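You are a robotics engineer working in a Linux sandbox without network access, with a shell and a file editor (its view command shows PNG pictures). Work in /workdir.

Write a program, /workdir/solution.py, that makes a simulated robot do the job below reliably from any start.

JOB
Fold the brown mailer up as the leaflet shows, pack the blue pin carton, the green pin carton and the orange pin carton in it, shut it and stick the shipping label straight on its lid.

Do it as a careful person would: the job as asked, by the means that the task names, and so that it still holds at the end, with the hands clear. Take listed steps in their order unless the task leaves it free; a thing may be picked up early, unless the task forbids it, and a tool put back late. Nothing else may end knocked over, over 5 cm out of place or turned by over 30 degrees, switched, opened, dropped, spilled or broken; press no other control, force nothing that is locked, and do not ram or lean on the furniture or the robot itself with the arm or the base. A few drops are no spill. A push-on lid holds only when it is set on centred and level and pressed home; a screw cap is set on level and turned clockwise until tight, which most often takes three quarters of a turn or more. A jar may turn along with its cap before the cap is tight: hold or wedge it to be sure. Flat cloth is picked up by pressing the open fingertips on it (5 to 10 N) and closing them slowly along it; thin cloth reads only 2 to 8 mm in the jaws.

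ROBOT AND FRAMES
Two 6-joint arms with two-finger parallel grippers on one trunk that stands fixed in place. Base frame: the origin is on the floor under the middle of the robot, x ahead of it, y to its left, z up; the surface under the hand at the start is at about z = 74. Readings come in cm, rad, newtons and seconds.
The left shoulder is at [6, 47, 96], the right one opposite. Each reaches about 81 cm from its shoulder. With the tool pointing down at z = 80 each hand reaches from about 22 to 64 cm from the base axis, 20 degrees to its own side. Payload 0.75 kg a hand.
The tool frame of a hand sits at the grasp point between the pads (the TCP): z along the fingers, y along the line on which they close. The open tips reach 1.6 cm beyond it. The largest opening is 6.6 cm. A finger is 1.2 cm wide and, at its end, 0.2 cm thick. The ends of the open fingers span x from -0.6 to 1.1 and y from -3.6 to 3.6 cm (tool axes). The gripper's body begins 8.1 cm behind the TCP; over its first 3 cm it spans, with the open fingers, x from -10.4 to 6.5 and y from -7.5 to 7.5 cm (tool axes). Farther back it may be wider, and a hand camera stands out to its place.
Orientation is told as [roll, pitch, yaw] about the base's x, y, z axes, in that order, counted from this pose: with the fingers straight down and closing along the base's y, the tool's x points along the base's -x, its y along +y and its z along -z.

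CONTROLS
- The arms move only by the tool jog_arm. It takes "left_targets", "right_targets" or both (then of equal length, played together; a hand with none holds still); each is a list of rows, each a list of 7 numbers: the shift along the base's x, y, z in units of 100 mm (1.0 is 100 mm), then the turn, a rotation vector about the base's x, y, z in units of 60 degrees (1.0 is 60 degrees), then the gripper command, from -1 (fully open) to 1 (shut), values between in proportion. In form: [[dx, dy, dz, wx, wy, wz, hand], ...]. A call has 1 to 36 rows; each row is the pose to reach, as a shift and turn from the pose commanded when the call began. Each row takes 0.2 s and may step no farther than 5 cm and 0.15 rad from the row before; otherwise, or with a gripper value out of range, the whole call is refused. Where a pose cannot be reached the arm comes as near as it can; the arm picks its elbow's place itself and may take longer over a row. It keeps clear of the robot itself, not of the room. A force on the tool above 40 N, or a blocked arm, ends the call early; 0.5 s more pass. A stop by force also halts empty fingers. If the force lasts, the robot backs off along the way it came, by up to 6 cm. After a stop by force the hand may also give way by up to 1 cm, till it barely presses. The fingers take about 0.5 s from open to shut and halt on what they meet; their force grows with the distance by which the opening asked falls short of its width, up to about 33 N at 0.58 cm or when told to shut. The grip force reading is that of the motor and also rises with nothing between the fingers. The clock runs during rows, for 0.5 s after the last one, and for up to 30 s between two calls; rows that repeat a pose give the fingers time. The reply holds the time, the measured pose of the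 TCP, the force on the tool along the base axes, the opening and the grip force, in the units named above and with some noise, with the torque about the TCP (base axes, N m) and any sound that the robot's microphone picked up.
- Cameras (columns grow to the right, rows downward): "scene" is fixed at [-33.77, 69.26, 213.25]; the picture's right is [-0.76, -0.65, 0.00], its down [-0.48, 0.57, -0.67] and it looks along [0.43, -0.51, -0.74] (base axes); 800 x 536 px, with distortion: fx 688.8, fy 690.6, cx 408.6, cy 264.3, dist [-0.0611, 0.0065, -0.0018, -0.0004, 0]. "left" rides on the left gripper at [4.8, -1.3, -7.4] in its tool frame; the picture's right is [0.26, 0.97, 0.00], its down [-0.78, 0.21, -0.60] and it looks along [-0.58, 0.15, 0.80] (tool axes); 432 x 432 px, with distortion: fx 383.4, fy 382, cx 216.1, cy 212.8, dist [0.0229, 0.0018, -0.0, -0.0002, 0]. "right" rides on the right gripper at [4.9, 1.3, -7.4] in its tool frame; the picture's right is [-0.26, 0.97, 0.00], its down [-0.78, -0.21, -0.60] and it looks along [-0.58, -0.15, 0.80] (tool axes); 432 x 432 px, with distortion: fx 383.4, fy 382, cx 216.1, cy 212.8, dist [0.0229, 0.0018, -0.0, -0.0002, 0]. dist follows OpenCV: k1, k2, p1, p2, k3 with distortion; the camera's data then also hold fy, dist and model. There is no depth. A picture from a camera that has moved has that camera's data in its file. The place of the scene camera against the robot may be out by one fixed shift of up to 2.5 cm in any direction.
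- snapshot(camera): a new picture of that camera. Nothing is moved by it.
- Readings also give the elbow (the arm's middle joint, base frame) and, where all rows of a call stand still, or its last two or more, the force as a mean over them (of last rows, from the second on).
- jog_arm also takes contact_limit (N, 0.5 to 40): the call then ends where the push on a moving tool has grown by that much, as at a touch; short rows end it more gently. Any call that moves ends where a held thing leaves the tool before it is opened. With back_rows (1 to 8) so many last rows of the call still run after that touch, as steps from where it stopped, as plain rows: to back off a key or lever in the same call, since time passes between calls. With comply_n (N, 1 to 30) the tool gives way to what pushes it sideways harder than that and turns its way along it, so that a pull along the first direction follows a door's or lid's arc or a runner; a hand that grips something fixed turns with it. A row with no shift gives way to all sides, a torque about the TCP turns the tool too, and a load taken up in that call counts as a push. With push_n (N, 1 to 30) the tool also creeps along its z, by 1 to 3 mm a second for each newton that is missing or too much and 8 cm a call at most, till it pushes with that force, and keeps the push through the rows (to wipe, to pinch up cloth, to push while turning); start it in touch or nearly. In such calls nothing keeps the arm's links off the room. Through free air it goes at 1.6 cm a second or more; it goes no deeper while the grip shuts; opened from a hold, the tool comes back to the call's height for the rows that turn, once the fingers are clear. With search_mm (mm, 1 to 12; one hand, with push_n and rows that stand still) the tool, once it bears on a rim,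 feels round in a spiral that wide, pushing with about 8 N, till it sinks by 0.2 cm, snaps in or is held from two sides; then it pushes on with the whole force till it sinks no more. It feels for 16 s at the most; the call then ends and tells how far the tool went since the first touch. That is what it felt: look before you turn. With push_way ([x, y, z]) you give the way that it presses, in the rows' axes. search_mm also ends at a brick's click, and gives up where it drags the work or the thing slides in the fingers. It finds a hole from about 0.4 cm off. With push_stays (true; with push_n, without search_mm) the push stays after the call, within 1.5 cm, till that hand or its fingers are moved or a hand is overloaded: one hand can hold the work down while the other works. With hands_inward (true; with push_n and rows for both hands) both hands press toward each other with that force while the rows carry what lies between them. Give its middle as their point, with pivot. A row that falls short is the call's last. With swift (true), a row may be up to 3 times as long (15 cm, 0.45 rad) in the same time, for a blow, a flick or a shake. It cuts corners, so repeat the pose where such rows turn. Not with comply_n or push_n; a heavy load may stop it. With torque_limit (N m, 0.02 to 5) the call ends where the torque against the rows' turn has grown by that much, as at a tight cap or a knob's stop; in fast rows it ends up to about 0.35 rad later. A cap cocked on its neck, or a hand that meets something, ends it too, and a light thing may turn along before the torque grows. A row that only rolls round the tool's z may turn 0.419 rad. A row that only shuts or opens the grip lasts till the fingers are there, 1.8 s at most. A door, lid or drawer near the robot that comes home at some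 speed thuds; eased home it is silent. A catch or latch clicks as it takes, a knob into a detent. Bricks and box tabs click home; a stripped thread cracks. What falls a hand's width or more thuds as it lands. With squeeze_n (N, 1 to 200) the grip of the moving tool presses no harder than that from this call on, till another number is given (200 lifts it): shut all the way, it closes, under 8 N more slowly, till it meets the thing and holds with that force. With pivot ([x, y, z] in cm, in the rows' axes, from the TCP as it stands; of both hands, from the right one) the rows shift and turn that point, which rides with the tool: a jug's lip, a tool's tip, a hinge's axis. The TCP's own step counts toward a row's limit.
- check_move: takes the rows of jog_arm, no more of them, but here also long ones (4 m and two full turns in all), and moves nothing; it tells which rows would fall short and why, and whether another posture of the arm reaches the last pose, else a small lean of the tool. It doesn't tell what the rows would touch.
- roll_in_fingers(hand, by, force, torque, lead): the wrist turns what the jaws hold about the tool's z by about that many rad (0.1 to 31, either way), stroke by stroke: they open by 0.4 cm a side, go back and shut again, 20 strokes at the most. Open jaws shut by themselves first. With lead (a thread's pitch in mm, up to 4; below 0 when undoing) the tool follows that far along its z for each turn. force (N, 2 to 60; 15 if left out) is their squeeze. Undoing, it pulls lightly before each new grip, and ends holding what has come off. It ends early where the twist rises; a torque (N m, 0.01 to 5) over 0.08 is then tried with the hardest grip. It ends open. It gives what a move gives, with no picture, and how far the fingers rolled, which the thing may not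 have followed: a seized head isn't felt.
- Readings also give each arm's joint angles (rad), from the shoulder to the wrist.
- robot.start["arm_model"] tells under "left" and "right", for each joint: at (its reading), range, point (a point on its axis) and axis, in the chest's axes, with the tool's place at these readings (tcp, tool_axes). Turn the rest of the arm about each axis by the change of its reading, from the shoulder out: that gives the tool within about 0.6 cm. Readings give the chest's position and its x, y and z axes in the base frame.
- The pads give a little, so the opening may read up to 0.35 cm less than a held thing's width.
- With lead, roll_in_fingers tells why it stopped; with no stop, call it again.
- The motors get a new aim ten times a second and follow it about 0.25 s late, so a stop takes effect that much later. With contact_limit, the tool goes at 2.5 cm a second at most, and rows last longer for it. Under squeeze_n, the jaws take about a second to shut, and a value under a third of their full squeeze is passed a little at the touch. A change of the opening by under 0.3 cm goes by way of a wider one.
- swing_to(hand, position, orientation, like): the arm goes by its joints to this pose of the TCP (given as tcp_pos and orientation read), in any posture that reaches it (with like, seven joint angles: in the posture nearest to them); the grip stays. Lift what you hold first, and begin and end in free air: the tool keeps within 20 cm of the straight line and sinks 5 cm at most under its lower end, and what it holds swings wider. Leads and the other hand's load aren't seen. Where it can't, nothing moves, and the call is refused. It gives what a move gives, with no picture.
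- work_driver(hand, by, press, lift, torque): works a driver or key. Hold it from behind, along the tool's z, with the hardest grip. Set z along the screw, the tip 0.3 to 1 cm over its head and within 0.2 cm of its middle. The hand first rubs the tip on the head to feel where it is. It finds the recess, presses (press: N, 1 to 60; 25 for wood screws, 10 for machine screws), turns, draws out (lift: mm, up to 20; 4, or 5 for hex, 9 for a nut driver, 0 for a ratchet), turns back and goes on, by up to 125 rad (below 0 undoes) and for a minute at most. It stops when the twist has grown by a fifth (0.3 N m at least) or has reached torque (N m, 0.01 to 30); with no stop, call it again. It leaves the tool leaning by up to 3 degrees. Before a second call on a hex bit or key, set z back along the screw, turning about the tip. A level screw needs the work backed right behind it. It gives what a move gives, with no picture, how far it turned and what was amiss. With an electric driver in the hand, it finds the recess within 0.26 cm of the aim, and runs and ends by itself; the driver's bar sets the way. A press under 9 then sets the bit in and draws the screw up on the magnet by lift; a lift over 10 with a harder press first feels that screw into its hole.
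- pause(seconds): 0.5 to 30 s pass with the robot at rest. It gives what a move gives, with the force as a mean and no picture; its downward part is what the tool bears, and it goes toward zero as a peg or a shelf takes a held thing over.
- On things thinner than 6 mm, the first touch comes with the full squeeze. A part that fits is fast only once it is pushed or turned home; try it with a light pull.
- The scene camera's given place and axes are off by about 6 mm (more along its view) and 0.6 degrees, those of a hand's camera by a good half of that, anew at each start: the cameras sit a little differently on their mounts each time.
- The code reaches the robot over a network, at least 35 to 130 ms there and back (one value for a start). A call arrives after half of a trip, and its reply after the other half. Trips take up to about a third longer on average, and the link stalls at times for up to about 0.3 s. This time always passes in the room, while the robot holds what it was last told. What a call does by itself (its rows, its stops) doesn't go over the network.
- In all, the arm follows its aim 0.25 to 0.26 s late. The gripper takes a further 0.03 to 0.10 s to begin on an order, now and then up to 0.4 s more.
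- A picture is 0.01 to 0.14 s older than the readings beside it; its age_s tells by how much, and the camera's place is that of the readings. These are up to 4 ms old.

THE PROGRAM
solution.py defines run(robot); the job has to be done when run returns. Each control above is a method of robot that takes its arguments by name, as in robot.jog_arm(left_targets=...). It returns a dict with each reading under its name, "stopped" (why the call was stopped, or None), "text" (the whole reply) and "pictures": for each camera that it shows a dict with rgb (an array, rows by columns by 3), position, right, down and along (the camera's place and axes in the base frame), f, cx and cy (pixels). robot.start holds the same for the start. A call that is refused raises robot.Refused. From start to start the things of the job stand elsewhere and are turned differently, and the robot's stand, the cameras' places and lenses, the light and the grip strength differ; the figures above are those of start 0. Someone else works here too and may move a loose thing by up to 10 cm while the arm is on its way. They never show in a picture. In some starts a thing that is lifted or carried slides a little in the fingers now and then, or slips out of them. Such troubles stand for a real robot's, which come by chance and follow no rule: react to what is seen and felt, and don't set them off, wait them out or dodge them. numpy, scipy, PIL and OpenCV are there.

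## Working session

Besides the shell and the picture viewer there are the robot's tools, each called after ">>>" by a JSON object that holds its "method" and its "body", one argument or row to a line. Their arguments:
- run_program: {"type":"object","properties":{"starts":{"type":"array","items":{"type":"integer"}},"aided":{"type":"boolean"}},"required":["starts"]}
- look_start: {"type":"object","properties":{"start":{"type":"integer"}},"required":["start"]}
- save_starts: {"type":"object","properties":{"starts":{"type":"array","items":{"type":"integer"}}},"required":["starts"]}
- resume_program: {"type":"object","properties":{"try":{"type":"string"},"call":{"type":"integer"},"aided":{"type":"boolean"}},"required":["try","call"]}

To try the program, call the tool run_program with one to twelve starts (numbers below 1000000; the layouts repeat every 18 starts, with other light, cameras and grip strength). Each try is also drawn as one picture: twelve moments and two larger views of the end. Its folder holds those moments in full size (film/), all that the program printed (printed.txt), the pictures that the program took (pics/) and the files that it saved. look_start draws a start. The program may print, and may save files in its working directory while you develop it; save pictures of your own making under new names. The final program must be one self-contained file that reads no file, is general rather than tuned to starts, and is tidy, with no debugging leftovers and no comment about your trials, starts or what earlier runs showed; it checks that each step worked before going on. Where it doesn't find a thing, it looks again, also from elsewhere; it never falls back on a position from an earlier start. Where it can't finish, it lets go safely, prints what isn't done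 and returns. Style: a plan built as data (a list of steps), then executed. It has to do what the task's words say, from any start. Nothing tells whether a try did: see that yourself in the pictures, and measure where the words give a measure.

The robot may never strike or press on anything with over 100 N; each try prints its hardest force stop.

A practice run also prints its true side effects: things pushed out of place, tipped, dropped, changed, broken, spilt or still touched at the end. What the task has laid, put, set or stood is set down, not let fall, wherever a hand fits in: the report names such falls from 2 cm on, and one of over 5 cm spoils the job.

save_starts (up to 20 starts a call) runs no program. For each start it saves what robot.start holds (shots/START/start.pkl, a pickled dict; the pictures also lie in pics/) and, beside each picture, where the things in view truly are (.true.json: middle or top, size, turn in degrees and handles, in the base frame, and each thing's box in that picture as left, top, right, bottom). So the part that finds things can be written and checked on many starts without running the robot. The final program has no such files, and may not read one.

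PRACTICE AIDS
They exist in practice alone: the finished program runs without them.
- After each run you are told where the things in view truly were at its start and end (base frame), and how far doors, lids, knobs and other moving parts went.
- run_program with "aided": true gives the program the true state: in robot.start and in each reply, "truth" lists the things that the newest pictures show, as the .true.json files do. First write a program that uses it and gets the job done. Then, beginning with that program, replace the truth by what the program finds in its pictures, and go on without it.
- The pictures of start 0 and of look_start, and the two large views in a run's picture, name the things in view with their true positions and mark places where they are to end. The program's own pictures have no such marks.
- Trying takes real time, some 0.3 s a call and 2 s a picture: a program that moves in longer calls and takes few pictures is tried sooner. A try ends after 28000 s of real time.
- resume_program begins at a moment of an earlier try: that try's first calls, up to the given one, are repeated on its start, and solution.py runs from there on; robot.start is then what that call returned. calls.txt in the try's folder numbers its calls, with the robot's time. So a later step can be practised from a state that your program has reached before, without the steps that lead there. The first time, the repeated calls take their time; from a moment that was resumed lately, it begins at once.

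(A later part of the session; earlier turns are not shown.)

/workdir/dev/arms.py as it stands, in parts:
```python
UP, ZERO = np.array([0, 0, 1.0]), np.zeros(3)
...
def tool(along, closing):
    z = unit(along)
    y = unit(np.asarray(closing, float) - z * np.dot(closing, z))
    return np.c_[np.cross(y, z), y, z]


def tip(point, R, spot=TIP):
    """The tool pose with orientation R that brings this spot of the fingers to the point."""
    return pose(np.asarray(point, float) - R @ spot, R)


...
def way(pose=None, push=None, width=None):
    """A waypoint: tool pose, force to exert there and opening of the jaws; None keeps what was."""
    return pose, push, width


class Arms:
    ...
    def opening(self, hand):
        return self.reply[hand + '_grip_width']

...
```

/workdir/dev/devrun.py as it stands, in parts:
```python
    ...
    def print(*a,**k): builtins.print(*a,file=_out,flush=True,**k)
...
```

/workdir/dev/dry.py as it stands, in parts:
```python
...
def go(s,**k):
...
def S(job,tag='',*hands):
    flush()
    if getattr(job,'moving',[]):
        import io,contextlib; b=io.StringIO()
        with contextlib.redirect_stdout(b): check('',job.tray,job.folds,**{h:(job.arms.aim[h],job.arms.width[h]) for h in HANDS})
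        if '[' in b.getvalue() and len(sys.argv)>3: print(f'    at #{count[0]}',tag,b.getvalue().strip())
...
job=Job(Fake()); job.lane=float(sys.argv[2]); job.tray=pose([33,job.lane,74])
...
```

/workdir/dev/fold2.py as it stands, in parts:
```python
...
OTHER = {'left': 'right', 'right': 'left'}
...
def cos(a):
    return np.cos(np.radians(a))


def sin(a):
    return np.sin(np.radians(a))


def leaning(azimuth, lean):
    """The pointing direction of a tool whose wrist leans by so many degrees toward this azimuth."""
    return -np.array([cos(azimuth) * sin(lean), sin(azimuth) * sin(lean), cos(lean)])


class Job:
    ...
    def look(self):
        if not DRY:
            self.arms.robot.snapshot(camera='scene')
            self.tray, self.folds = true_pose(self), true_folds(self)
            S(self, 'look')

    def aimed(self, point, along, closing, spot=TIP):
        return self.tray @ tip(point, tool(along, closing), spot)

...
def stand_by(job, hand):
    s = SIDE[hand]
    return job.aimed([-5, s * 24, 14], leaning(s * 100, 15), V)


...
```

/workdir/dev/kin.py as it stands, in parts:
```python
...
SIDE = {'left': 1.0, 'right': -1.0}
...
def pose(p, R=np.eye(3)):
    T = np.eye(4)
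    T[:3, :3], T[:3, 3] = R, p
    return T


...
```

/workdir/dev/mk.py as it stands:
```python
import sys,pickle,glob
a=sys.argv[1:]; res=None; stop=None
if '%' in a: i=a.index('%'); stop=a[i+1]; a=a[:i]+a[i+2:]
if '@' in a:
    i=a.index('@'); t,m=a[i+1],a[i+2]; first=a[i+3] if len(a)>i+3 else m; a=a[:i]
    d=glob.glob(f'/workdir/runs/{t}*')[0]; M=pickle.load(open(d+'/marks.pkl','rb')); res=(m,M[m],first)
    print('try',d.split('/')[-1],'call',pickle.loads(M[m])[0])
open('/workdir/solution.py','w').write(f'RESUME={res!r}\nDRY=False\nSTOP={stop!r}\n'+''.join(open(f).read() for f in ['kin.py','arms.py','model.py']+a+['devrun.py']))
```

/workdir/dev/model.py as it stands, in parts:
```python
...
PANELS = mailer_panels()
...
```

```bash
cd /workdir; cat dev/kin.py; cat dev/dry.py; cat dev/opt.py; cat dev/o1.py; cat dev/dz.py
```

```text
import numpy as np
import cv2
from scipy.spatial.transform import Rotation as Rot

HANDS = ('left', 'right')
SIDE = {'left': 1.0, 'right': -1.0}
DOWN = np.diag([-1.0, 1.0, -1.0])
LINK_TO_TOOL = np.array([[0.0, 0, 1], [0, 1, 0], [-1, 0, 0]])
Q_LOW = np.array([-3.054, -1.815, 0.035, -3.054, -1.832, -3.054])
Q_HIGH = np.array([3.054, 1.221, 3.106, 3.054, 2.199, 3.054])
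UPPER, BEND, FORE, WRIST = np.hypot(6, 30), np.arctan2(6, 30), 30.0, 19.97


def rx(a):
    c, s = np.cos(a), np.sin(a)
    return np.array([[1, 0, 0], [0, c, -s], [0, s, c]])


def ry(a):
    c, s = np.cos(a), np.sin(a)
    return np.array([[c, 0, s], [0, 1, 0], [-s, 0, c]])


def rz(a):
    c, s = np.cos(a), np.sin(a)
    return np.array([[c, -s, 0], [s, c, 0], [0, 0, 1]])


def turn(w):
    return cv2.Rodrigues(np.asarray(w, float))[0]


def rotvec(R):
    return Rot.from_matrix(R).as_rotvec()


def unit(v):
    v = np.asarray(v, float)
    return v / np.linalg.norm(v)


def pose(p, R=np.eye(3)):
    T = np.eye(4)
    T[:3, :3], T[:3, 3] = R, p
    return T


def inv(T):
    return pose(-T[:3, :3].T @ T[:3, 3], T[:3, :3].T)


def apply(T, pts):
    return np.asarray(pts, float) @ T[:3, :3].T + T[:3, 3]


def from_rpy(o):
    return rz(o[2]) @ ry(o[1]) @ rx(o[0]) @ DOWN


def forward(hand, q, links=False):
    s = -SIDE[hand]
    shoulder = np.array([6.0, -47.0 * s, 96.0])
    A = rz(s * q[0])
    elbow = shoulder + A @ ry(q[1] + BEND) @ [0, 0, UPPER]
    B = A @ ry(q[1] + q[2] - np.pi / 2)
    wrist = elbow + B[:, 0] * FORE
    R = B @ rx(s * q[3]) @ ry(q[4]) @ rx(s * q[5]) @ LINK_TO_TOOL
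    T = pose(wrist + R[:, 2] * WRIST, R)
    return (T, shoulder, elbow, wrist) if links else T


def inverse(hand, T):
    s = -SIDE[hand]
    d = T[:3, 3] - T[:3, 2] * WRIST - [6.0, -47.0 * s, 96.0]
    az, r, n = np.arctan2(d[1], d[0]), np.hypot(d[0], d[1]), np.linalg.norm(d)
    c = (UPPER ** 2 + n * n - FORE ** 2) / (2 * UPPER * n)
    if abs(c) > 1:
        return None
    up = np.arctan2(r, d[2]) - np.arccos(c)
    fore = np.arctan2(UPPER * np.cos(up) - d[2], r - UPPER * np.sin(up))
    W = (rz(az) @ ry(fore)).T @ T[:3, :3] @ LINK_TO_TOOL.T
    return np.array([s * az, up - BEND, fore + np.pi / 2 - up + BEND,
                     s * np.arctan2(W[1, 0], -W[2, 0]), np.arccos(np.clip(W[0, 0], -1, 1)),
                     s * np.arctan2(W[0, 1], W[0, 2])])
import sys
from scipy.spatial import cKDTree
from PIL import Image
DRY=True; RESUME=None; STOP=None
src=open('/workdir/dev/dz.py').read()
exec(''.join(open('/workdir/dev/'+f).read() for f in ['kin.py','arms.py','model.py']+sys.argv[1].split(',')+['devrun.py']))
exec(src[src.index('def loft'):].replace('def hand(','def handpts(').replace('=hand(T,w)','=handpts(T,w)').replace('pr(hand(T,w))','pr(handpts(T,w))'))
class Fake:
    Refused=ValueError; truth={}
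    start={'left_tcp_pos':[34.3,8.5,101],'right_tcp_pos':[33,-25,107],'left_orientation':[0,0,0],'right_orientation':[0,0,0],'left_grip_width':6.6,'right_grip_width':6.6,'clock':0}
clock=[0]; ROWS={}; ims=[]; DRAW=[int(x) for x in sys.argv[3].split(',')] if len(sys.argv)>3 else []; count=[0]
_commands=Arms.commands
def commands(s,h,rows,moving): ROWS[h]=(rows,moving); return _commands(s,h,rows,moving)
Arms.commands=commands
_go=Arms.go
def go(s,**k):
    before=dict(job.folds); _go(s,**k); count[0]+=1
    mv=set(getattr(job,'moving',[]))
    for n,(p,*_) in PANELS.items():
        if p in mv and not p in('front','back') or (p in mv and p=='back' and 'lid' in mv) or (p in mv and p=='front' and len(mv)==1): mv.add(n)
    F=panel_frames(job.folds); worst={}; m=PART!='tip'
    def rep(k,D,i): 
        j=np.argmin(np.where(m,D,99))
        if D[j]<worst.get(k,(0.7,))[0]: worst[k]=(D[j],PART[j],i)
    n=len(ROWS['left'][0])
    for i in range(n):
        PP={}
        for h in HANDS:
            T,f,w=ROWS[h][0][i]; P=PP[h]=handpts(T,w)
            if not ROWS[h][1] or all(np.allclose(r[0],T) for r in ROWS[h][0]) and n>1: continue
            q=inverse(h,T); d=np.linalg.norm(T[:3,3]-T[:3,2]*WRIST-[6,47*SIDE[h],96])
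            if d>58.5: worst[h[0]+' far']=min(worst.get(h[0]+' far',(0,)),(-d,'',i))
            if q[4]<0.3: worst[h[0]+' sing']=min(worst.get(h[0]+' sing',(9,)),(q[4],'',i))
            if abs(q[5])>2.9 or q[4]>2.1 or abs(q[3])>2.8: worst[h[0]+' lim']=(0,str(q),i)
            rep(h[0]+' table',P[:,2]-74,i); rep(h[0]+' plate',np.hypot(np.maximum(P[:,0]-19,0),np.maximum(P[:,2]-83,0))-0.5,i)
            rep(h[0]+' feeder',np.hypot(np.maximum(P[:,1]-(job.lane-35),0),np.maximum(P[:,2]-81.6,0)),i) if getattr(job,'feeder_check',True) else 0
            for nm,M in F.items():
                if nm not in mv: rep(h[0]+' '+nm,pdist(apply(inv(job.tray@M),P),PANELS[nm][3]),i)
        g=cKDTree(PP['left']).query(PP['right'],distance_upper_bound=3)[0].min()
        if g<worst.get('hands',(1.8,))[0]: worst['hands']=(g,'',i)
    if worst: print(f'  #{count[0]} line {sys._getframe(1).f_lineno-LINE0} {sys._getframe(1).f_code.co_name} n={n}:',' '.join(f'[{k} {v[0]:.1f} {v[1]}@{v[2]}]' for k,v in worst.items()))
    if count[0] in DRAW: PEND.append(1)
PEND=[]
def flush():
    if PEND: PEND.clear(); ims.append(draw(job.tray,job.folds,**{h:(job.arms.aim[h],job.arms.width[h]) for h in HANDS}))
def S(job,tag='',*hands):
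    flush()
    if getattr(job,'moving',[]):
        import io,contextlib; b=io.StringIO()
        with contextlib.redirect_stdout(b): check('',job.tray,job.folds,**{h:(job.arms.aim[h],job.arms.width[h]) for h in HANDS})
        if '[' in b.getvalue() and len(sys.argv)>3: print(f'    at #{count[0]}',tag,b.getvalue().strip())
LINE0=''.join(open('/workdir/dev/'+f).read() for f in ['kin.py','arms.py','model.py']).count('\n')
Arms.go=go
def joints(h,T):
    q=inverse(h,T)
    if q is None: raise Trouble(f'{h} {T[:3,3]} unreachable')
    return q
def send(s,c,swift):
    for h in HANDS:
        prev=s.command[h]
        for T,_ in c[h]:
            d,a=gap(prev,T); prev=T
            if d>(15 if swift else 5) or a>(0.45 if swift else 0.15): print('  ROW TOO LONG',count[0]+1,h,round(d,1),round(a,2))
        s.command[h]=prev; s.q[h]=inverse(h,s.aim[h])
    clock[0]+=0.2*len(c['left'])+0.65
Arms.send=send
Arms.pause=lambda s,seconds: clock.__setitem__(0,clock[0]+seconds)
job=Job(Fake()); job.lane=float(sys.argv[2]); job.tray=pose([33,job.lane,74])
for p in PLAN:
    print('==',p[0].__name__,p[1:],round(clock[0]),'#',count[0]); p[0](job,*p[1:])
print('end',clock[0])
if ims: save(ims)
"""DP over tool orientations (azimuth, lean, roll) along a tip path; numbers are for the left hand, mirrored for the right."""
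import sys
src=open('/workdir/dev/dz.py').read()
exec(''.join(open('/workdir/dev/'+f).read() for f in ['kin.py','arms.py','model.py']))
from PIL import Image
exec(src[src.index('def loft'):].replace('def hand(','def handpts(').replace('=hand(T,w)','=handpts(T,w)').replace('pr(hand(T,w))','pr(handpts(T,w))'))
from scipy.ndimage import distance_transform_edt as edt
np.set_printoptions(precision=1,suppress=True,linewidth=200)
cos=lambda a:np.cos(np.radians(a)); sin=lambda a:np.sin(np.radians(a))
def slant(s,az,lean,roll):
    return turn(np.radians(lean)*np.array([-sin(s*az),cos(s*az),0]))@rz(np.radians(s*roll))@DOWN
G=np.array([(az,l,r) for l in range(0,97,8) for az in (np.arange(0,360,max(7.5,360/np.ceil(360*sin(max(l,1))/9))) if l else [0]) for r in range(-180,180,15)])
LO=np.array([-32,-42,-3.]); H=0.35; DIM=(200,240,110)
def field(folds,extra=(),skip=()):
    g=np.ones(DIM,bool); F=panel_frames(folds); P=list(extra)
    for n,M in F.items():
        if n in skip: continue
        o=np.array(PANELS[n][3]); X,Y=np.meshgrid(np.arange(o[:,0].min(),o[:,0].max()+.01,0.2),np.arange(o[:,1].min(),o[:,1].max()+.01,0.2)); Q=np.c_[X.ravel(),Y.ravel(),X.ravel()*0+0.15]
        P.append(apply(M,Q[pdist(Q,o)<0.02]))
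    I=np.round((np.vstack(P)-LO)/H).astype(int); I=I[((I>=0)&(I<DIM)).all(1)]; g[tuple(I.T)]=False; g[:,:,:int(round(3/H))+1]=False
    return (edt(g)*H-0.1).astype(np.float32)
def solve(knots,trays,hand='left',cap=2.0,smooth=1.0,start=None,show=False,fixed=None):
    s=SIDE[hand]; Rs=np.array([slant(s,*g) for g in G]); costs=[]; info=[]
    for k in knots:
        w=k.get('width',0); spot=np.array(k.get('spot',TIP)); ok=np.ones(len(G),bool) if 'allow' not in k else k['allow'](Rs); kin=np.zeros(len(G)); Q=np.zeros((len(G),6))
        ok&=Rs[:,2,2]<0.15
        for i in np.nonzero(ok)[0]:
            for (x,y),hh in trays:
                m=np.diag([1,SIDE[hh]*s,1.]); T=tip(m@k['point']+[x,y,74],m@Rs[i]@m,m@spot); q=inverse(hh,T)
                if q is None or (q<Q_LOW+0.15).any() or (q>Q_HIGH-0.15).any(): ok[i]=False; break
                d=np.linalg.norm(T[:3,3]-T[:3,2]*WRIST-[6,47*SIDE[hh],96]); kin[i]=max(kin[i],max(d-57,0)**2*0.6+max(0.42-q[4],0)**2*60); Q[i]=q
        D=field(k['folds'],k.get('extra',()),k.get('skip',())); P=handpts(np.eye(4),w)-spot; r=np.linalg.norm(P,axis=1); keep=(r>1.5)&(np.arange(len(P))%2==0); P=P[keep]; need=np.minimum(0.55+0.12*r[keep],cap); part=PART[keep]
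        c=np.full(len(G),1e6); inf={}
        for i in np.nonzero(ok)[0]:
            W=P@Rs[i].T+k['point']; d=D[tuple(np.clip(np.round((W-LO)/H).astype(int),0,np.array(DIM)-1).T)]
            d=np.minimum(d,np.hypot(np.maximum(W[:,0]+min(t[0][0] for t in trays)-19,0),np.maximum(W[:,2]-9,0))); d=np.minimum(d,np.hypot(np.maximum(35-s*W[:,1],0),np.maximum(W[:,2]-7.6,0))+0.5)
            j=np.argmin(d/need); c[i]=10*max(1-d[j]/need[j],0)**2+kin[i]; inf[i]=(part[j],d[j],need[j],kin[i])
        costs.append(c); info.append((inf,Q))
    from scipy.spatial.transform import Rotation
    quat=Rotation.from_matrix(Rs).as_quat(); live=[np.nonzero(c<min(c.min()+6,1e5))[0] for c in costs]
    if any(len(l)==0 for l in live): print('no way at',[i for i,l in enumerate(live) if len(l)==0]); return
    tot=costs[0][live[0]]; back=[]
    for n in range(1,len(knots)):
        a,b=live[n-1],live[n]; best=np.zeros(len(b)); arg=np.zeros(len(b),int)
        for j0 in range(0,len(b),500):
            bb=b[j0:j0+500]; ang=2*np.arccos(np.clip(np.abs(quat[bb]@quat[a].T),0,1)); dq=np.abs(info[n][1][bb,None,3:]-info[n-1][1][None,a,3:]).max(-1)
            M=tot[None]+smooth*(4*ang**2+1.0*dq**2); arg[j0:j0+500]=M.argmin(1); best[j0:j0+500]=M.min(1)
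        back.append(arg); tot=best+costs[n][b]
    j=tot.argmin(); path=[j]
    for arg in back[::-1]: j=arg[j]; path.append(j)
    ims=[]
    for n,j in enumerate(path[::-1]):
        i=live[n][j]; p,d,need,kin=info[n][0][i]; print(knots[n].get('tag',n),'az,lean,roll',G[i],f'{p} {d:.1f}/{need:.1f} kin {kin:.1f} q',np.degrees(info[n][1][i,3:]).round())
        if show and n in show: B=pose([*trays[0][0],74]); ims.append(draw(B,knots[n]['folds'],**{hand:(B@tip(knots[n]['point'],Rs[i],np.array(knots[n].get('spot',TIP))),knots[n].get('width',0))}))
    if ims: save(ims)
from opt import *
def ear(a,folds,h=2.2,r=4.4,wall='back'):
    f={**folds,f'left {wall} ear':a}; w=1 if wall=='back' else -1
    return dict(tag=a,folds=f,point=apply(panel_frames(f)[wall],[w*(5.65+h),10.49+r*cos(a)+0.65*sin(a),0.15+r*sin(a)-0.65*cos(a)]))
for x,front in((39,0),(42,88)):
    print(x,front)
    solve([ear(a,{'back':86,'front':front,'left inner':30,'right inner':30}) for a in(-50,-25,0,25,50,75,100,125,150)],[((x,0),'left'),((x,10),'right')][:1 if front==0 else 2])
import sys; RESUME=None
exec(open('/workdir/dev/kin.py').read()+open('/workdir/dev/model.py').read()+open('/workdir/dev/core2.py').read().replace("open('out.txt','w')","sys.stdout"))
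from PIL import Image
def loft(secs,n=7):
    P=[]
    for (z0,*a),(z1,*b) in zip(secs,secs[1:]):
        for t in np.linspace(0,1,int(abs(z1-z0)/0.5)+2):
            x0,x1,y0,y1=np.array(a)+t*(np.array(b)-a); z=z0+t*(z1-z0)
            xs=np.linspace(x0,x1,int((x1-x0)/0.6)+2); ys=np.linspace(y0,y1,int((y1-y0)/0.6)+2)
            P+=[(x,y,z) for x in xs for y in ys if t in(0,1) or x in(x0,x1) or y in(y0,y1)]
    return np.array(P)
FING=loft([(1.6,0,1.05,0,0.2),(-0.5,-0.9,1.4,0.1,1.1),(-3.8,-2.4,2.0,0.35,2.5),(-5.3,-2.9,2.9,0.45,2.6),(-7,-2,2,0.6,2.6)])
BODY=np.r_[loft([(-7,-2,2,-7.5,7.5),(-10.5,-2.8,2.8,-7.5,7.5)]),loft([(-7.2,2.8,6.6,-2.5,2.5),(-9.7,2.8,6.6,-2.5,2.5)]),loft([(-10.5,-3.8,2.8,-1.8,1.8),(-13.6,-3.8,2.5,-1.8,1.8),(-14,-3.6,3.6,-3.7,3.7),(-23,-3.6,3.6,-3.7,3.7)]),loft([(-9.6,-10.4,-3.8,-2.2,2.2),(-14.3,-10.4,-3.8,-2.2,2.2)])]
def hand(T,w): return apply(T,np.r_[FING+[0,w/2,0],FING*[1,-1,1]-[0,w/2,0],BODY])
PART=np.array(['tip' if z>-0.6 else 'finger' for z in FING[:,2]]*2+['cam' if x>2.81 and z>-10 else 'stub' if x<-3.81 else 'rail' if z>-10.6 else 'wrist' for x,y,z in BODY])
def pdist(Q,poly):
    poly=np.array(poly); d=np.roll(poly,-1,0)-poly; n=np.c_[-d[:,1],d[:,0]]/np.linalg.norm(d,axis=1)[:,None]
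    if (n*(poly.mean(0)-poly)).sum()>0: n=-n
    e=np.maximum((Q[:,:2]@n.T-(n*poly).sum(1)).max(1),0)
    return np.hypot(e,np.maximum(np.abs(Q[:,2]-0.15)-0.15,0))
def check(tag,B,folds,lim=0.7,**hands):
    from scipy.spatial import cKDTree
    F=panel_frames(folds); out=[]; PP=[]
    for h,T in hands.items():
        T,w=T if isinstance(T,tuple) else (T,0)
        q=inverse(h,T); d=np.linalg.norm(T[:3,3]-T[:3,2]*WRIST-[6,47*SIDE[h],96])
        o=f'{h[0]} d={d:.0f}'
        if q is None: o+=' UNREACH'
        else:
            o+=f' q3={np.degrees(q[3]):.0f} q4={np.degrees(q[4]):.0f} q5={np.degrees(q[5]):.0f}'
            if (q<Q_LOW+0.05).any() or (q>Q_HIGH-0.05).any(): o+=' LIMIT'
        P=hand(T,w); PP.append(P); m=PART!='tip'
        def rep(n,D):
            i=np.argmin(np.where(m,D,99)); return f' [{n}:{PART[i]} {D[i]:.1f}]' if D[i]<lim else ''
        o+=rep('table',P[:,2]-74)+rep('plate',np.hypot(np.maximum(P[:,0]-19,0),np.maximum(P[:,2]-83,0))-0.5)
        for n,M in F.items(): o+=rep(n,pdist(apply(inv(B@M),P),PANELS[n][3]))
        out.append(o)
    if len(PP)==2: out.append(f'gap {cKDTree(PP[0]).query(PP[1])[0].min():.1f}')
    print(tag,' | '.join(out))
def draw(B,folds,**hands):
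    F=panel_frames(folds); ims=[]
    for az,el in ((180,89),(180,0),(-90,0),(215,30)):
        R=(rz(np.radians(az))@ry(-np.radians(el))); V=np.array([R[:,1],-R[:,2],R[:,0]]); im=np.full((400,450,3),255,np.uint8)
        pr=lambda P:((P-B[:3,3]-[0,0,7])@V.T*[8,8,1]+[225,220,0])
        for h,T in hands.items():
            T,w=T if isinstance(T,tuple) else (T,0)
            for x,y,z in pr(hand(T,w)): cv2.circle(im,(int(x),int(y)),1,(90,90,255) if h=='left' else (60,160,60),-1)
        for n,M in F.items(): cv2.polylines(im,[pr(apply(B@M,np.c_[PANELS[n][3],[0.15]*len(PANELS[n][3])]))[:,:2].astype(np.int32)],True,(170,80,0),1,cv2.LINE_AA)
        ims.append(im)
    return np.hstack(ims)
def save(ims): Image.fromarray(np.vstack(ims)).save('/workdir/pics/a.png')
```

View /workdir/start0/pics/000_scene.png

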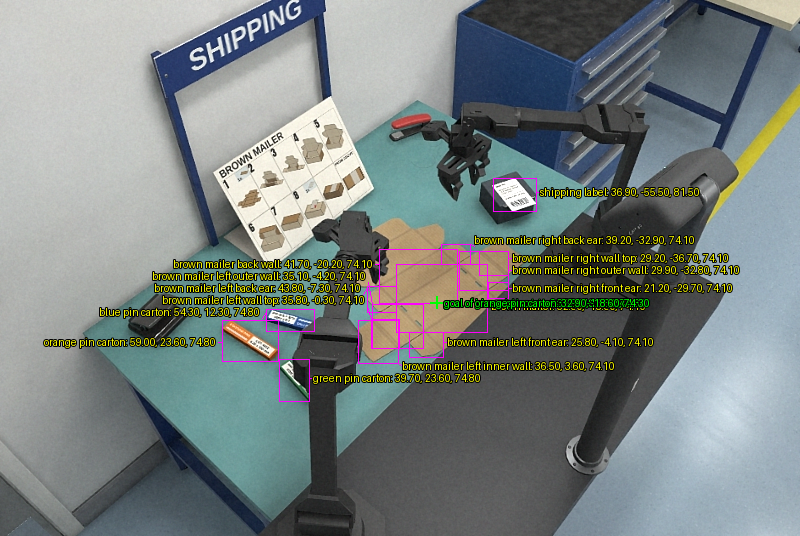

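```bash
cd /workdir; python3 - <<'E'
import json,glob
f=sorted(glob.glob('shots/7/*.true.json')+glob.glob('shots/7/pics/*.true.json'));print(f)
d=json.load(open([x for x in f if 'scene' in x][0]))
for t in (d if isinstance(d,list) else d.get('things',d)):
    t=dict(t); t.pop('box',None); print(json.dumps(t)[:330])
E
cat runs/016*/out.txt | cut -c1-220; cat runs/030*/out.txt | cut -c1-220
```

```text
['shots/7/pics/000_left.true.json', 'shots/7/pics/000_right.true.json', 'shots/7/pics/000_scene.true.json']
{"name": "brown mailer", "centre": [34.5, -1.0, 74.1], "size": [21.6, 11.3, 0.3], "yaw": -88.0, "tilt": 0, "foot_top_z": [74.0, 74.3]}
{"name": "blue pin carton", "centre": [51.0, 28.6, 74.8], "size": [15.6, 3.0, 1.6], "yaw": -180.0, "tilt": 0, "foot_top_z": [74.0, 75.6]}
{"name": "brown mailer inside", "top": [34.9, -1.0, 74.3], "size": [17.2, 8.6], "yaw": -88.0}
{"name": "green pin carton", "centre": [52.8, 21.8, 74.8], "size": [15.6, 3.0, 1.6], "yaw": -9.0, "tilt": 0, "foot_top_z": [74.0, 75.6]}
{"name": "orange pin carton", "centre": [55.2, 35.8, 74.8], "size": [15.6, 3.0, 1.6], "yaw": -17.0, "tilt": 0, "foot_top_z": [74.0, 75.6]}
{"name": "shipping label", "centre": [43.1, -52.7, 81.5], "size": [7.6, 11.4, 0.0], "yaw": -108.0, "tilt": 0, "foot_top_z": [81.4, 81.6]}
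{"name": "brown mailer right outer wall", "centre": [35.1, -15.5, 74.1], "moves": "turns", "axis": [-1.0, -0.04, 0.0], "pivot": [34.9, -11.8, 74.1], "now": -0.0, "shut_open": [90.0, 0.0]}
{"name": "brown mailer left inner wall", "centre": [33.7, 21.4, 74.1], "handles": [[33.6, 24.2, 74.1]], "moves": "turns", "axis": [1.0, 0.04, 0.0], "pivot": [33.8, 17.8, 74.1], "now": 0.0, "shut_open": [90.0, 0.0]}
{"name": "brown mailer right front ear", "centre": [25.8, -14.4, 74.1], "handles": [[26.3, -16.3, 74.1]], "moves": "turns", "axis": [-1.0, -0.04, 0.0], "pivot": [25.5, -11.8, 74.1], "now": -0.0, "shut_open": [90.0, 0.0]}
{"name": "brown mailer left wall top", "centre": [33.8, 17.5, 74.1], "moves": "turns", "axis": [1.0, 0.04, 0.0], "pivot": [33.8, 17.1, 74.1], "now": 0.0, "shut_open": [90.0, 0.0]}
{"name": "brown mailer right wall top", "centre": [35.2, -19.5, 74.1], "moves": "turns", "axis": [-1.0, -0.04, 0.0], "pivot": [35.2, -19.1, 74.1], "now": 0.0, "shut_open": [90.0, 0.0]}
{"name": "brown mailer front wall", "centre": [25.2, -1.4, 74.1], "moves": "turns", "axis": [-0.04, 1.0, 0.0], "pivot": [28.9, -1.2, 74.1], "now": -0.0, "shut_open": [90.0, 0.0]}
{"name": "brown mailer right back ear", "centre": [44.2, -13.7, 74.1], "handles": [[43.8, -15.6, 74.1]], "moves": "turns", "axis": [-1.0, -0.04, 0.0], "pivot": [44.3, -11.1, 74.1], "now": 0.0, "shut_open": [90.0, 0.0]}
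{"name": "brown mailer left outer wall", "centre": [34.0, 13.5, 74.1], "moves": "turns", "axis": [1.0, 0.04, 0.0], "pivot": [34.1, 9.8, 74.1], "now": -0.0, "shut_open": [90.0, 0.0]}
{"name": "brown mailer back wall", "centre": [43.8, -0.7, 74.1], "moves": "turns", "axis": [0.04, -1.0, 0.0], "pivot": [40.2, -0.8, 74.1], "now": -0.0, "shut_open": [90.0, 0.0]}
{"name": "brown mailer left back ear", "centre": [43.2, 12.3, 74.1], "handles": [[42.7, 14.2, 74.1]], "moves": "turns", "axis": [1.0, 0.04, 0.0], "pivot": [43.5, 9.8, 74.1], "now": 0.0, "shut_open": [90.0, 0.0]}
== start_back call 31 t 56.3
[32] pinched l: e[-0.11  0.02 -0.04] F[-2.  3.  1.] w0.21 r: e[ 0.07  0.04 -0.05] F[-2. -2.  2.] w0.21 | [31.2, 1.9, 74.2] y1 t0 Lo=5 Lt=7 Li=49 Ro=5 Rt=6 Ri=50
[33] rocked l: e[-0.08 -0.05 -0.29] F[-4. -1.  3.] w0.21 r: e[-0.09  0.21 -0.19] F[-6.  0.  7.] w0.23 | [32.3, 2.1, 77.1] y1 t25 front~69 back~5 Lo=-3 Lt=7 Li=56 Ro=-5 Rt=5 Ri=59
[34] rocked l: e[-0.   -0.16  0.01] F[-6. -1. 10.] w0.21 r: e[0.03 0.29 0.54] F[-8. -4. 18.] w0.21 | [34.2, 2.2, 78.9] y1 t50 front~89 back~5 Lo=-4 Lt=7 Li=57 Ro=-4 Rt=2 Ri=63
[35] flat l: e[-0.16  0.04 -0.18] F[ 3. -2. -2.] w0.21 r: e[-0.08 -0.02 -0.26] F[ 3.  2. -2.] w0.21 | [31.2, 1.9, 74.3] y1 t2 back~22 Lo=2 Lt=6 Li=52 Ro=2 Rt=6 Ri=53
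[37] look | [31.3, 1.8, 74.3] y0 t1 back~22 Li=30 Ro=2 Rt=6 Ri=54
== raise_back call 37 t 67.2
[39] under l: e[0.68 0.9  0.37] F[-6.  5.  2.] w0.0 | [31.9, 1.7, 74.5] y-2 t2 back~27 Li~30 Ro=4 Rt=7 Ri=53
[40] raising l: e[0.32 0.3  0.19] F[ 4.  0. -0.] w0.0 r: e[-0.3  -0.24 -0.48] F[-2. -2.  4.] w0.21 | [30.4, 1.5, 75.6] y2 t7 back~84 lid=10 Li~30 Ro=7 Rt=6 Ri=56 Rfe=6 Rbe=-6
[41] raising l: e[ 0.29 -0.04  0.15] F[3. 0. 3.] w0.0 r: e[-0.31 -0.23 -0.49] F[-1. -1.  1.] w0.23 | [30.2, 1.5, 74.3] y3 t2 back~129 lid=6 Li~30 Rt=6 Ri=55
[43] back l: e[-0.03  0.39  0.17] F[-4.  2.  1.] w0.0 r: e[-0.32 -0.2  -0.5 ] F[0. 0. 1.] w0.21 | [30.6, 1.6, 74.2] y1 t1 front~3 back~73 Li~30 Rt=6 Ri=55
[46] look | [30.7, 1.6, 74.2] y1 t0 front~2 back~70 Li=29 Rt=6 Ri=54
== start_front call 46 t 90.0
[49] pinched l: e[-0.05  0.04 -0.11] F[-2.  1.  1.] w0.0 r: e[0.1  0.51 0.17] F[-2.  0.  9.] w0.34 | [30.2, 3.0, 74.2] y3 t0 back~69 Li=23 Ri=53
[50] carried l: e[-0.04  0.14  0.17] F[-3. -0.  1.] w0.0 r: e[0.09 0.36 0.51] F[-4. -4. 10.] w0.21 | [40.9, 4.1, 74.2] y4 t0 back~69 Li=23 Rt=2 Ri=57
[51] rocked l: e[-0.69  0.19 -0.66] F[ 3. -2. -3.] w0.0 r: e[-0.22  0.18 -0.04] F[4. 2. 5.] w0.23 | [42.7, 3.1, 76.5] y-5 t14 front~9 back~87 Li=23 Ro=-8 Rt=4 Ri=63
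ion.py", line 697, in run
    p[0](job,*p[1:])
    ~~~~^^^^^^^^^^^^
  File "solution.py", line 474, in start_front
    rock(job, -5.65, 48, pose([42, job.lane, TABLE]))
    ~~~~^^^^^^^^^^^^^^^^^^^^^^^^^^^^^^^^^^^^^^^^^^^^^
  File "solution.py", line 446, in rock
    arms.go(step=2, angle=0.1, hold=1, **{h: [at(h, a) for a in stage] for h in HANDS})
    ~~~~~~~^^^^^^^^^^^^^^^^^^^^^^^^^^^^^^^^^^^^^^^^^^^^^^^^^^^^^^^^^^^^^^^^^^^^^^^^^^^^
  File "solution.py", line 204, in go
    commands = {h: self.commands(h, rows[h] + rows[h][-1:] * hold, h in paths) for h in HANDS}
                   ~~~~~~~~~~~~~^^^^^^^^^^^^^^^^^^^^^^^^^^^^^^^^^^^^^^^^^^^^^^
  File "solution.py", line 223, in commands
    q = joints(hand, T)
  File "solution.py", line 126, in joints
    raise Trouble(f'the {hand} hand cannot reach {T[:3, 3].round(1)}')
<run_path>.Trouble: the right hand cannot reach [ 34.7 -18.   78.5]

== over call 67 t 138.9
[68] look | [44.5, 2.9, 74.2] y1 t0 front=71 back=73 Li~29 Ri=30
[70] front 120 l: e[-0.76 -0.5   0.07] F[-7.  6.  2.] w0.0 r: e[ 0.37 -0.42 -0.07] F[ 4.  1. 17.] w0.0 | [44.5, 2.9, 74.1] y1 t0 front=111 back=73 Li~29 Ri=30
[71] front 135 l: e[-0.85 -0.61  0.11] F[-7.  5.  2.] w0.0 r: e[ 0.37 -0.43 -0.07] F[ 4.  1. 18.] w0.0 | [44.5, 2.9, 74.1] y1 t0 front=126 back=73 Li~29 Ri=30
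[72] front 145 l: e[-1.   -0.79  0.32] F[-8.  7.  5.] w0.0 r: e[ 0.37 -0.43 -0.07] F[ 4.  1. 17.] w0.0 | [44.5, 2.9, 74.1] y1 t0 front=133 back=73 Li~29 Ri=30 Rfe=-11
[73] front 155 l: e[-1.06 -0.86  0.77] F[-8.  8. 10.] w0.0 r: e[ 0.42 -0.5  -0.08] F[ 3. -3. 20.] w0.0 | [44.6, 2.8, 74.2] y0 t0 front=139 back=73 Li~29 Lfe=-8 Ri=30 Rfe=-26
[74] front 165 l: e[-0.87 -0.95  1.28] F[-13.  13.  14.] w0.0 r: e[ 0.57 -0.67 -0.09] F[ 2. -2. 20.] w0.0 | [45.1, 2.7, 74.1] y-2 t0 front=145 back=73 Li~29 Lfe=-20 Ri=30 Rfe=-38
[75] front 175 l: e[-0.62 -1.03  1.67] F[-11.  11.  16.] w0.0 r: e[ 0.63 -0.74 -0.08] F[ 1. -1. 20.] w0.0 | [45.2, 2.6, 74.1] y-2 t0 front=153 back=73 Li~29 Lfe=-45 Ri=30 Rfe=-52
[76] front 185 l: e[-0.36 -1.01  1.99] F[-8.  7. 18.] w0.0 r: e[ 0.63 -0.74 -0.07] F[ 3. -2. 19.] w0.0 | [45.2, 2.6, 74.1] y-2 t0 front=161 back=73 Li~29 Lfe=-76 Ri=30 Rfe=-76
[77] held l: e[-0.33 -1.03  1.97] F[-8.  7. 16.] w0.0 | [45.3, 2.6, 74.1] y-2 t0 front=161 back=73 Li~29 Lfe=-77 Ri=30 Rfe=-77
[79] look | [45.3, 2.6, 74.2] y-2 t0 front=95 back=73 Li~29 Lfe=-43 Ri=30 Rfe=-43
[81] look | [45.3, 2.6, 74.2] y-2 t0 front=95 back=73 Li~29 Lfe=-43 Ri=30 Rfe=-43
== end call 81 t 164.9
```

```bash
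cd /workdir; cat runs/029*/out.txt | cut -c1-240; cat runs/028*/out.txt | cut -c1-240; ls runs/029*; cat runs/029*/printed.txt | head; cat mont.py
```

```text
== raise_side_left call 100 t 189.0
[102] pinched l: e[ 0.19  0.3  -0.11] F[-1.  2.  1.] w0.21 | [44.2, 2.8, 74.1] y0 t0 front=87 back=78 Lo=2 Lt=8 Li=53 Lfe=92 Lbe=85 Ri~30
[103] raised l: e[-0.02  0.36 -0.46] F[-4.  5. -5.] w0.21 | [44.1, 2.8, 74.3] y0 t1 front=89 back~78 Lo=88 Lt=-3 Li=8 Lfe=92 Lbe=89 Ri~30
[104] deep l: e[0.2  0.15 0.78] F[-2.  4. 12.] w5.52 | [44.0, 2.8, 74.1] y0 t0 front=88 back=76 Lo=76 Li=31 Lfe=92 Lbe=85 Ri~30
[105] clamped l: e[ 0.25 -0.01  0.11] F[ 4. -2.  0.] w0.25 | [44.0, 2.8, 74.1] y0 t0 front=88 back=76 Lo=76 Li=8 Lfe=92 Lbe=85 Ri~30
[106] at (50, 95) l: e[0.26 0.12 0.39] F[-3.  4.  4.] w0.29 | [44.0, 2.8, 74.1] y0 t0 front=88 back=76 Lo=54 Lt=36 Li=11 Lfe=92 Lbe=85 Ri~30
[107] at (18, 108) l: e[0.27 0.51 0.06] F[-3.  6.  3.] w0.25 | [44.0, 2.8, 74.1] y0 t0 front=88 back=76 Lo=16 Lt=84 Li=12 Lfe=92 Lbe=85 Ri~30
[108] at (40, 108) l: e[ 0.33  0.76 -0.26] F[-1.  3.  0.] w0.25 | [44.0, 2.8, 74.1] y0 t0 front=88 back=76 Lo=35 Lt=67 Li=12 Lfe=92 Lbe=85 Ri~30
[110] look | [44.0, 2.8, 74.1] y0 t0 front=88 back=76 Lo=41 Lt=42 Li=24 Lfe=92 Lbe~85 Ri~30
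== roll_side_left call 110 t 206.8
[112] near l: e[-0.08  0.02 -0.33] F[ 0.  0. -3.] w6.59 r: e[-0.16 -0.09 -0.04] F[ 0. -1. 12.] w0.21 | [44.0, 2.8, 74.1] y0 t0 front=88 back=75 Lo=73 Lt=42 Li=25 Lfe=92 Lbe~85 Ri~30
[113] bend 70 l: e[ 0.39  0.5  -0.05] F[-6.  6.  4.] w6.59 r: e[-0.13 -0.11 -0.04] F[ 0. -1. 12.] w0.21 | [44.1, 2.7, 74.2] y0 t0 front=88 back=75 Lo=90 Lt=42 Li=29 Lfe=92 Lbe~85 Ri~30
[114] bend 110 l: e[ 0.39  0.52 -0.14] F[0. 3. 0.] w5.48 r: e[-0.09 -0.14 -0.04] F[ 1.  0. 12.] w0.21 | [44.2, 2.7, 74.1] y-1 t0 front=87 back=75 Lo=90 Lt=62 Li=45 Lfe=92 Lbe~85 Ri~30
[115] bend 150 l: e[0.59 0.23 0.31] F[-3.  5.  5.] w3.15 r: e[-0.05 -0.19 -0.05] F[-1. -1. 12.] w0.21 | [44.3, 2.6, 74.1] y-1 t0 front=87 back=75 Lo=90 Lt=52 Li=92 Lfe=92 Lbe~85 Ri~30
[116] bend 165 l: e[0.59 0.08 0.64] F[-4.  5.  8.] w2.46 r: e[-0.04 -0.2  -0.05] F[ 0. -1. 12.] w0.21 | [44.3, 2.6, 74.1] y-1 t0 front=87 back=75 Lo=90 Lt=48 Li=106 Lfe=92 Lbe~85 Ri~30
== seat_left call 116 t 218.6
[117] squeezed l: e[ 0.33 -0.5   0.33] F[ 2. -2.  1.] w2.44 | [44.3, 2.5, 74.1] y-1 t0 front=88 back=76 Lo=90 Lt=47 Li=112 Lfe=92 Lbe~85 Ri~30
[118] squeezed l: e[ 0.32 -0.16 -0.19] F[ 6. -6. 22.] w1.78 | [44.3, 2.5, 74.1] y-1 t0 front=87 back=76 Lo=90 Lt=51 Li=117 Lfe=90 Lbe~85 Ri~30
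[119] squeezed l: e[-0.26  0.25 -0.74] F[ 2. -2. 22.] w0.97 | [44.3, 2.6, 74.1] y-1 t0 front=87 back=77 Lo=90 Lt=55 Li=123 Lfe=90 Lbe~85 Ri~30
[120] loose l: e[-0.3  -0.49 -0.5 ] F[-1. -2. -3.] w3.51 | [44.3, 2.7, 74.1] y-1 t0 front=87 back=78 Lo=90 Lt=41 Li=117 Lfe=90 Lbe~85 Ri~30
[123] look | [44.3, 2.7, 74.1] y-1 t0 front=87 back=78 Lo~51 Lt=40 Li=70 Lfe~90 Lbe~85 Ri=30
== leave_right call 123 t 231.0
[125] look | [44.6, 2.7, 74.1] y0 t0 front=71 back~75 Lo=51 Lt=40 Li=70 Lfe~90 Lbe~85 Ri=30
== end call 125 t 233.2
== raise_side_left call 100 t 189.0
[102] pinched l: e[ 0.2   0.31 -0.09] F[-3.  3.  1.] w0.21 | [44.2, 2.8, 74.1] y0 t0 front=87 back=77 Lo=2 Lt=8 Li=53 Lfe=92 Lbe=85 Ri~30
[103] raised l: e[ 0.04  0.33 -0.53] F[ 0.  1. -5.] w0.21 | [44.2, 2.8, 74.3] y0 t1 front=89 back=77 Lo=54 Lt=-2 Li=14 Lfe=92 Lbe=85 Ri~30
[104] deep l: e[ 1.27  2.44 -0.3 ] F[-5. 15.  6.] w1.66 | [44.7, 1.9, 74.1] y-3 t0 front=89 back=75 Lo=15 Lt=13 Li=64 Lfe=92 Lbe=85 Ri~30
[105] clamped l: e[ 1.32  2.48 -0.29] F[-3. 15.  3.] w1.62 | [44.7, 1.9, 74.1] y-3 t0 front=89 back=75 Lo=15 Lt=13 Li=63 Lfe=92 Lbe=85 Ri~30
[106] at (40, 85) l: e[1.17 1.87 0.01] F[-1.  9.  3.] w0.29 | [44.6, 1.9, 74.2] y-2 t0 front=90 back=75 Lo=10 Lt=11 Li=68 Lfe=92 Lbe=85 Ri~30
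[107] at (15, 105) l: e[ 0.77 -0.2   1.25] F[-2.  3. 13.] w0.21 | [44.5, 2.0, 74.2] y-1 t0 front=89 back=74 Li=104 Lfe=92 Lbe=85 Ri~30
[108] at (75, 112) l: e[1.13 2.48 0.13] F[-8. 17.  8.] w0.36 | [44.7, 1.9, 74.1] y-2 t0 front=88 back=74 Lo=34 Lt=6 Li=82 Lfe=92 Lbe=85 Ri~30
[109] at (45, 100) l: e[ 0.97  1.33 -0.2 ] F[ 6.  1. -1.] w0.25 | [44.7, 1.9, 74.2] y-2 t0 front=89 back=74 Lo=13 Lt=7 Li=85 Lfe=92 Lbe=85 Ri~30
[111] look | [44.7, 1.9, 74.1] y-2 t0 front=88 back=74 Lo=15 Li=52 Lfe=92 Lbe=85 Ri~30
== roll_side_left call 111 t 206.8
[113] near l: e[ 1.66  2.53 -0.22] F[-3. 12.  2.] w6.59 r: e[ 0.57 -0.94 -0.1 ] F[-1. -6. 14.] w0.27 | [45.2, 1.4, 74.1] y-5 t0 front=88 back=73 Lo=22 Li=89 Lfe=92 Lbe=85 Ri~30
   ! 114 ['stopped in row 4 (left hand): the arm was blocked; the commanded pose is now the measured one']
Traceback (most recent call last):
  File "solution.py", line 887, in run
    p[0](job,*p[1:])
    ~~~~^^^^^^^^^^^^
  File "solution.py", line 797, in roll_side
    arms.go(step=1.2, **{hand: [caliper(b, d=d) for b, d in stage]})
    ~~~~~~~^^^^^^^^^^^^^^^^^^^^^^^^^^^^^^^^^^^^^^^^^^^^^^^^^^^^^^^^^
  File "solution.py", line 208, in go
    self.send({h: commands[h][first:first + 36] for h in HANDS}, free)
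    ~~~~~~~~~^^^^^^^^^^^^^^^^^^^^^^^^^^^^^^^^^^^^^^^^^^^^^^^^^^^^^^^^^
  File "solution.py", line 243, in send
    raise Trouble(f'the arms were stopped: {self.reply["stopped"]}')
<run_path>.Trouble: the arms were stopped: stopped in row 4 (left hand): the arm was blocked; the commanded pose is now the measured one

calls.txt
film
film.png
log.pkl
marks.pkl
out.txt
pics
printed.txt
solution.py
import sys
from PIL import Image, ImageDraw
def mont(files,out,cols=3,scale=1.0):
    ims=[Image.open(f).convert('RGB') for f in files]
    w=max(i.width for i in ims);h=max(i.height for i in ims)
    w=int(w*scale);h=int(h*scale)
    rows=(len(ims)+cols-1)//cols
    W=Image.new('RGB',(w*cols,h*rows))
    for k,(i,f) in enumerate(zip(ims,files)):
        i=i.resize((int(i.width*scale),int(i.height*scale)),Image.LANCZOS)
        ImageDraw.Draw(i).text((3,3),f.split('/')[-1],fill=(255,255,0))
        W.paste(i,((k%cols)*w,(k//cols)*h))
    W.save(out)
if __name__=='__main__':
    mont(sys.argv[4:],sys.argv[1],int(sys.argv[2]),float(sys.argv[3]))
```

```bash
cd /workdir/dev; cat > x3.py <<'E'


def lid_finger(job, hand, a, off=0.8, v=7.0, r=20):
    s = SIDE[hand]
    return job.aimed([5.65 + r * cos(a) + off * sin(a), s * v, 0.15 + r * sin(a) - off * cos(a)], leaning(s * 92, 72), U)


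def seat(job, hand):
    arms, s, holder = job.arms, SIDE[hand], OTHER[hand]

    def jaws(h, width, down=0):
        return way(job.tray @ tip([-2.0, s * (11.0 - max(width, 1) / 2), h], tool(leaning(180, 12), V)), -down * UP, width)
    job.moving = list(PANELS)
    arms.go(step=1, hold=2, **{hand: [jaws(3.0, 3.6), jaws(3.0, 0.8)]})
    S(job, 'squeezed', hand)
    arms.go(**{hand: jaws(3.0, 0.8, 6)})
    arms.go(**{holder: [way(None, ZERO, 3.0), way(None, None, 5.0), arms.aim[holder] @ pose([0, 0, -7])]})
    S(job, 'holder off', hand)
    arms.go(free=True, **{holder: [way(stand_by(job, holder), None, 0.0), lid_finger(job, holder, 60, v=24)]})
    arms.go(**{holder: [lid_finger(job, holder, 60), lid_finger(job, holder, 80)]})
    job.look()
    for a in (86, 92, 98):
        arms.go(hold=1, **{holder: lid_finger(job, holder, a)})
        S(job, f'lid {a}', hand, holder)
    job.look()
    for k in range(3):
        w = arms.opening(hand)
        arms.go(step=1, hold=2, **{hand: [jaws(3.0, w + 0.6), jaws(3.0, w + 0.6)]})
        S(job, 'loosened', hand)
        arms.go(step=1, hold=3, **{hand: [jaws(2.5, 0, 6), jaws(2.5, 0, 15)]})
        S(job, 'squeezed', hand)
    arms.go(hold=1, **{hand: way(None, ZERO, 3.5)})
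    S(job, 'loose', hand)
    arms.go(**{holder: lid_finger(job, holder, 65)})
    job.look()


PLAN = [(setup,), (hold_front, 'right'), (roll_side, 'left'), (seat, 'left')]
E
python3 dry.py fold2.py,x1.py,x3.py 3 | tail -12; python3 mk.py fold2.py x1.py x3.py @ 029 seat_left
```

```text
== setup () 0 # 0
== hold_front ('right',) 0 # 0
  ROW TOO LONG 1 left 18.9 1.6
  ROW TOO LONG 1 right 38.0 1.73
  #1 line 459 hold_front n=6: [r right back ear 0.0 finger@0] [r right inner 0.0 cam@0]
  #3 line 461 hold_front n=8: [r right front ear 0.7 finger@5]
  #5 line 172 bear_down n=2: [r right front ear 0.4 finger@1]
== roll_side ('left',) 11 # 6
== seat ('left',) 20 # 12
end 50.20000000000001
try 029_start7 call 116
```

>>> {"method": "resume_program", "body": {
  "try": "029_start7",
  "call": 116,
  "aided": true
}}

```text
start 7: the program ran to its end; ended at 248 s after 19 calls; force stops 0; side effects: mailer left side is still touched; mailer left inner is still touched; picture: runs/031_start7/film.png
truly, at the start (base frame, cm): brown mailer middle [34.5, -1.0, 74.1], turned -88.0 degrees; blue pin carton middle [51.0, 28.6, 74.8], turned -180.0 degrees; brown mailer inside top [34.9, -1.0, 74.3], turned -88.0 degrees; green pin carton middle [52.8, 21.8, 74.8], turned -9.0 degrees; orange pin carton middle [55.2, 35.8, 74.8], turned -17.0 degrees; shipping label middle [43.1, -52.7, 81.5], turned -108.0 degrees; brown mailer right outer wall middle [35.1, -15.5, 74.1], turned to -0.0 degrees (shut 90.0, open 0.0); brown mailer left inner wall middle [33.7, 21.4, 74.1], turned to 0.0 degrees (shut 90.0, open 0.0); brown mailer right front ear middle [25.8, -14.4, 74.1], turned to -0.0 degrees (shut 90.0, open 0.0); brown mailer left wall top middle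 [33.8, 17.5, 74.1], turned to 0.0 degrees (shut 90.0, open 0.0); brown mailer right wall top middle [35.2, -19.5, 74.1], turned to 0.0 degrees (shut 90.0, open 0.0); brown mailer front wall middle [25.2, -1.4, 74.1], turned to -0.0 degrees (shut 90.0, open 0.0); brown mailer right back ear middle [44.2, -13.7, 74.1], turned to 0.0 degrees (shut 90.0, open 0.0); brown mailer left outer wall middle [34.0, 13.5, 74.1], turned to -0.0 degrees (shut 90.0, open 0.0); brown mailer back wall middle [43.8, -0.7, 74.1], turned to -0.0 degrees (shut 90.0, open 0.0); brown mailer left back ear middle [43.2, 12.3, 74.1], turned to 0.0 degrees (shut 90.0, open 0.0)
truly, at the end (base frame, cm): brown mailer middle [39.5, 2.9, 74.4], turned -114.0 degrees; blue pin carton middle [34.3, 48.1, 74.8], turned -90.0 degrees; green pin carton middle [26.4, 47.9, 74.8], turned 90.0 degrees; orange pin carton middle [42.4, 48.6, 74.8], turned -91.0 degrees; shipping label middle [43.1, -52.7, 81.5], turned -108.0 degrees; brown mailer left outer wall middle [44.1, 12.8, 78.1], turned to 89.2 degrees (shut 90.0, open 0.0); brown mailer left front ear middle [40.6, 14.0, 78.5], turned to 89.3 degrees (shut 90.0, open 0.0); brown mailer left wall top middle [44.2, 12.5, 81.9], turned to 55.6 degrees (shut 90.0, open 0.0); brown mailer tuck flap middle [48.6, -1.2, 95.3], turned to 1.4 degrees (shut 90.0, open 0.0); brown mailer front wall middle [33.9, 5.4, 78.3], turned to 80.4 degrees (shut 90.0, open 0.0); brown mailer right lid wing middle [42.0, -11.8, 86.6], turned to 0.1 degrees (shut 90.0, open 0.0); brown mailer back wall middle [45.4, 0.3, 77.7], turned to 80.3 degrees (shut 90.0, open 0.0); brown mailer lid middle [47.1, -0.5, 86.7], turned to 1.0 degrees (shut 90.0, open 0.0);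 brown mailer left lid wing middle [52.2, 10.8, 86.6], turned to 0.1 degrees (shut 90.0, open 0.0); brown mailer right back ear middle [40.0, -11.6, 77.6], turned to -1.1 degrees (shut 90.0, open 0.0); brown mailer right outer wall middle [33.5, -10.3, 74.5], turned to 0.7 degrees (shut 90.0, open 0.0)
truly, parts that move: brown mailer right outer wall turns from 90 (shut) to 0 (open) degrees: -0 at the start, -0 to 0.7 on the way, 0.7 at the end; brown mailer left inner wall turns from 90 (shut) to 0 (open) degrees: 0 at the start, 0 to 115.8 on the way, 115.8 at the end; brown mailer right front ear turns from 90 (shut) to 0 (open) degrees: -0 at the start, -0 to 0.5 on the way, 0.5 at the end; brown mailer left wall top turns from 90 (shut) to 0 (open) degrees: 0 at the start, -3.2 to 84.5 on the way, 55.6 at the end; brown mailer right wall top turns from 90 (shut) to 0 (open) degrees: 0 at the start, 0 to 0.4 on the way, 0.4 at the end; brown mailer front wall turns from 90 (shut) to 0 (open) degrees: -0 at the start, -0 to 88.6 on the way, 80.4 at the end; brown mailer right back ear turns from 90 (shut) to 0 (open) degrees: 0 at the start, -1.1 to 0 on the way, -1.1 at the end; brown mailer left outer wall turns from 90 (shut) to 0 (open) degrees: -0 at the start, -0 to 90.4 on the way, 89.2 at the end
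```

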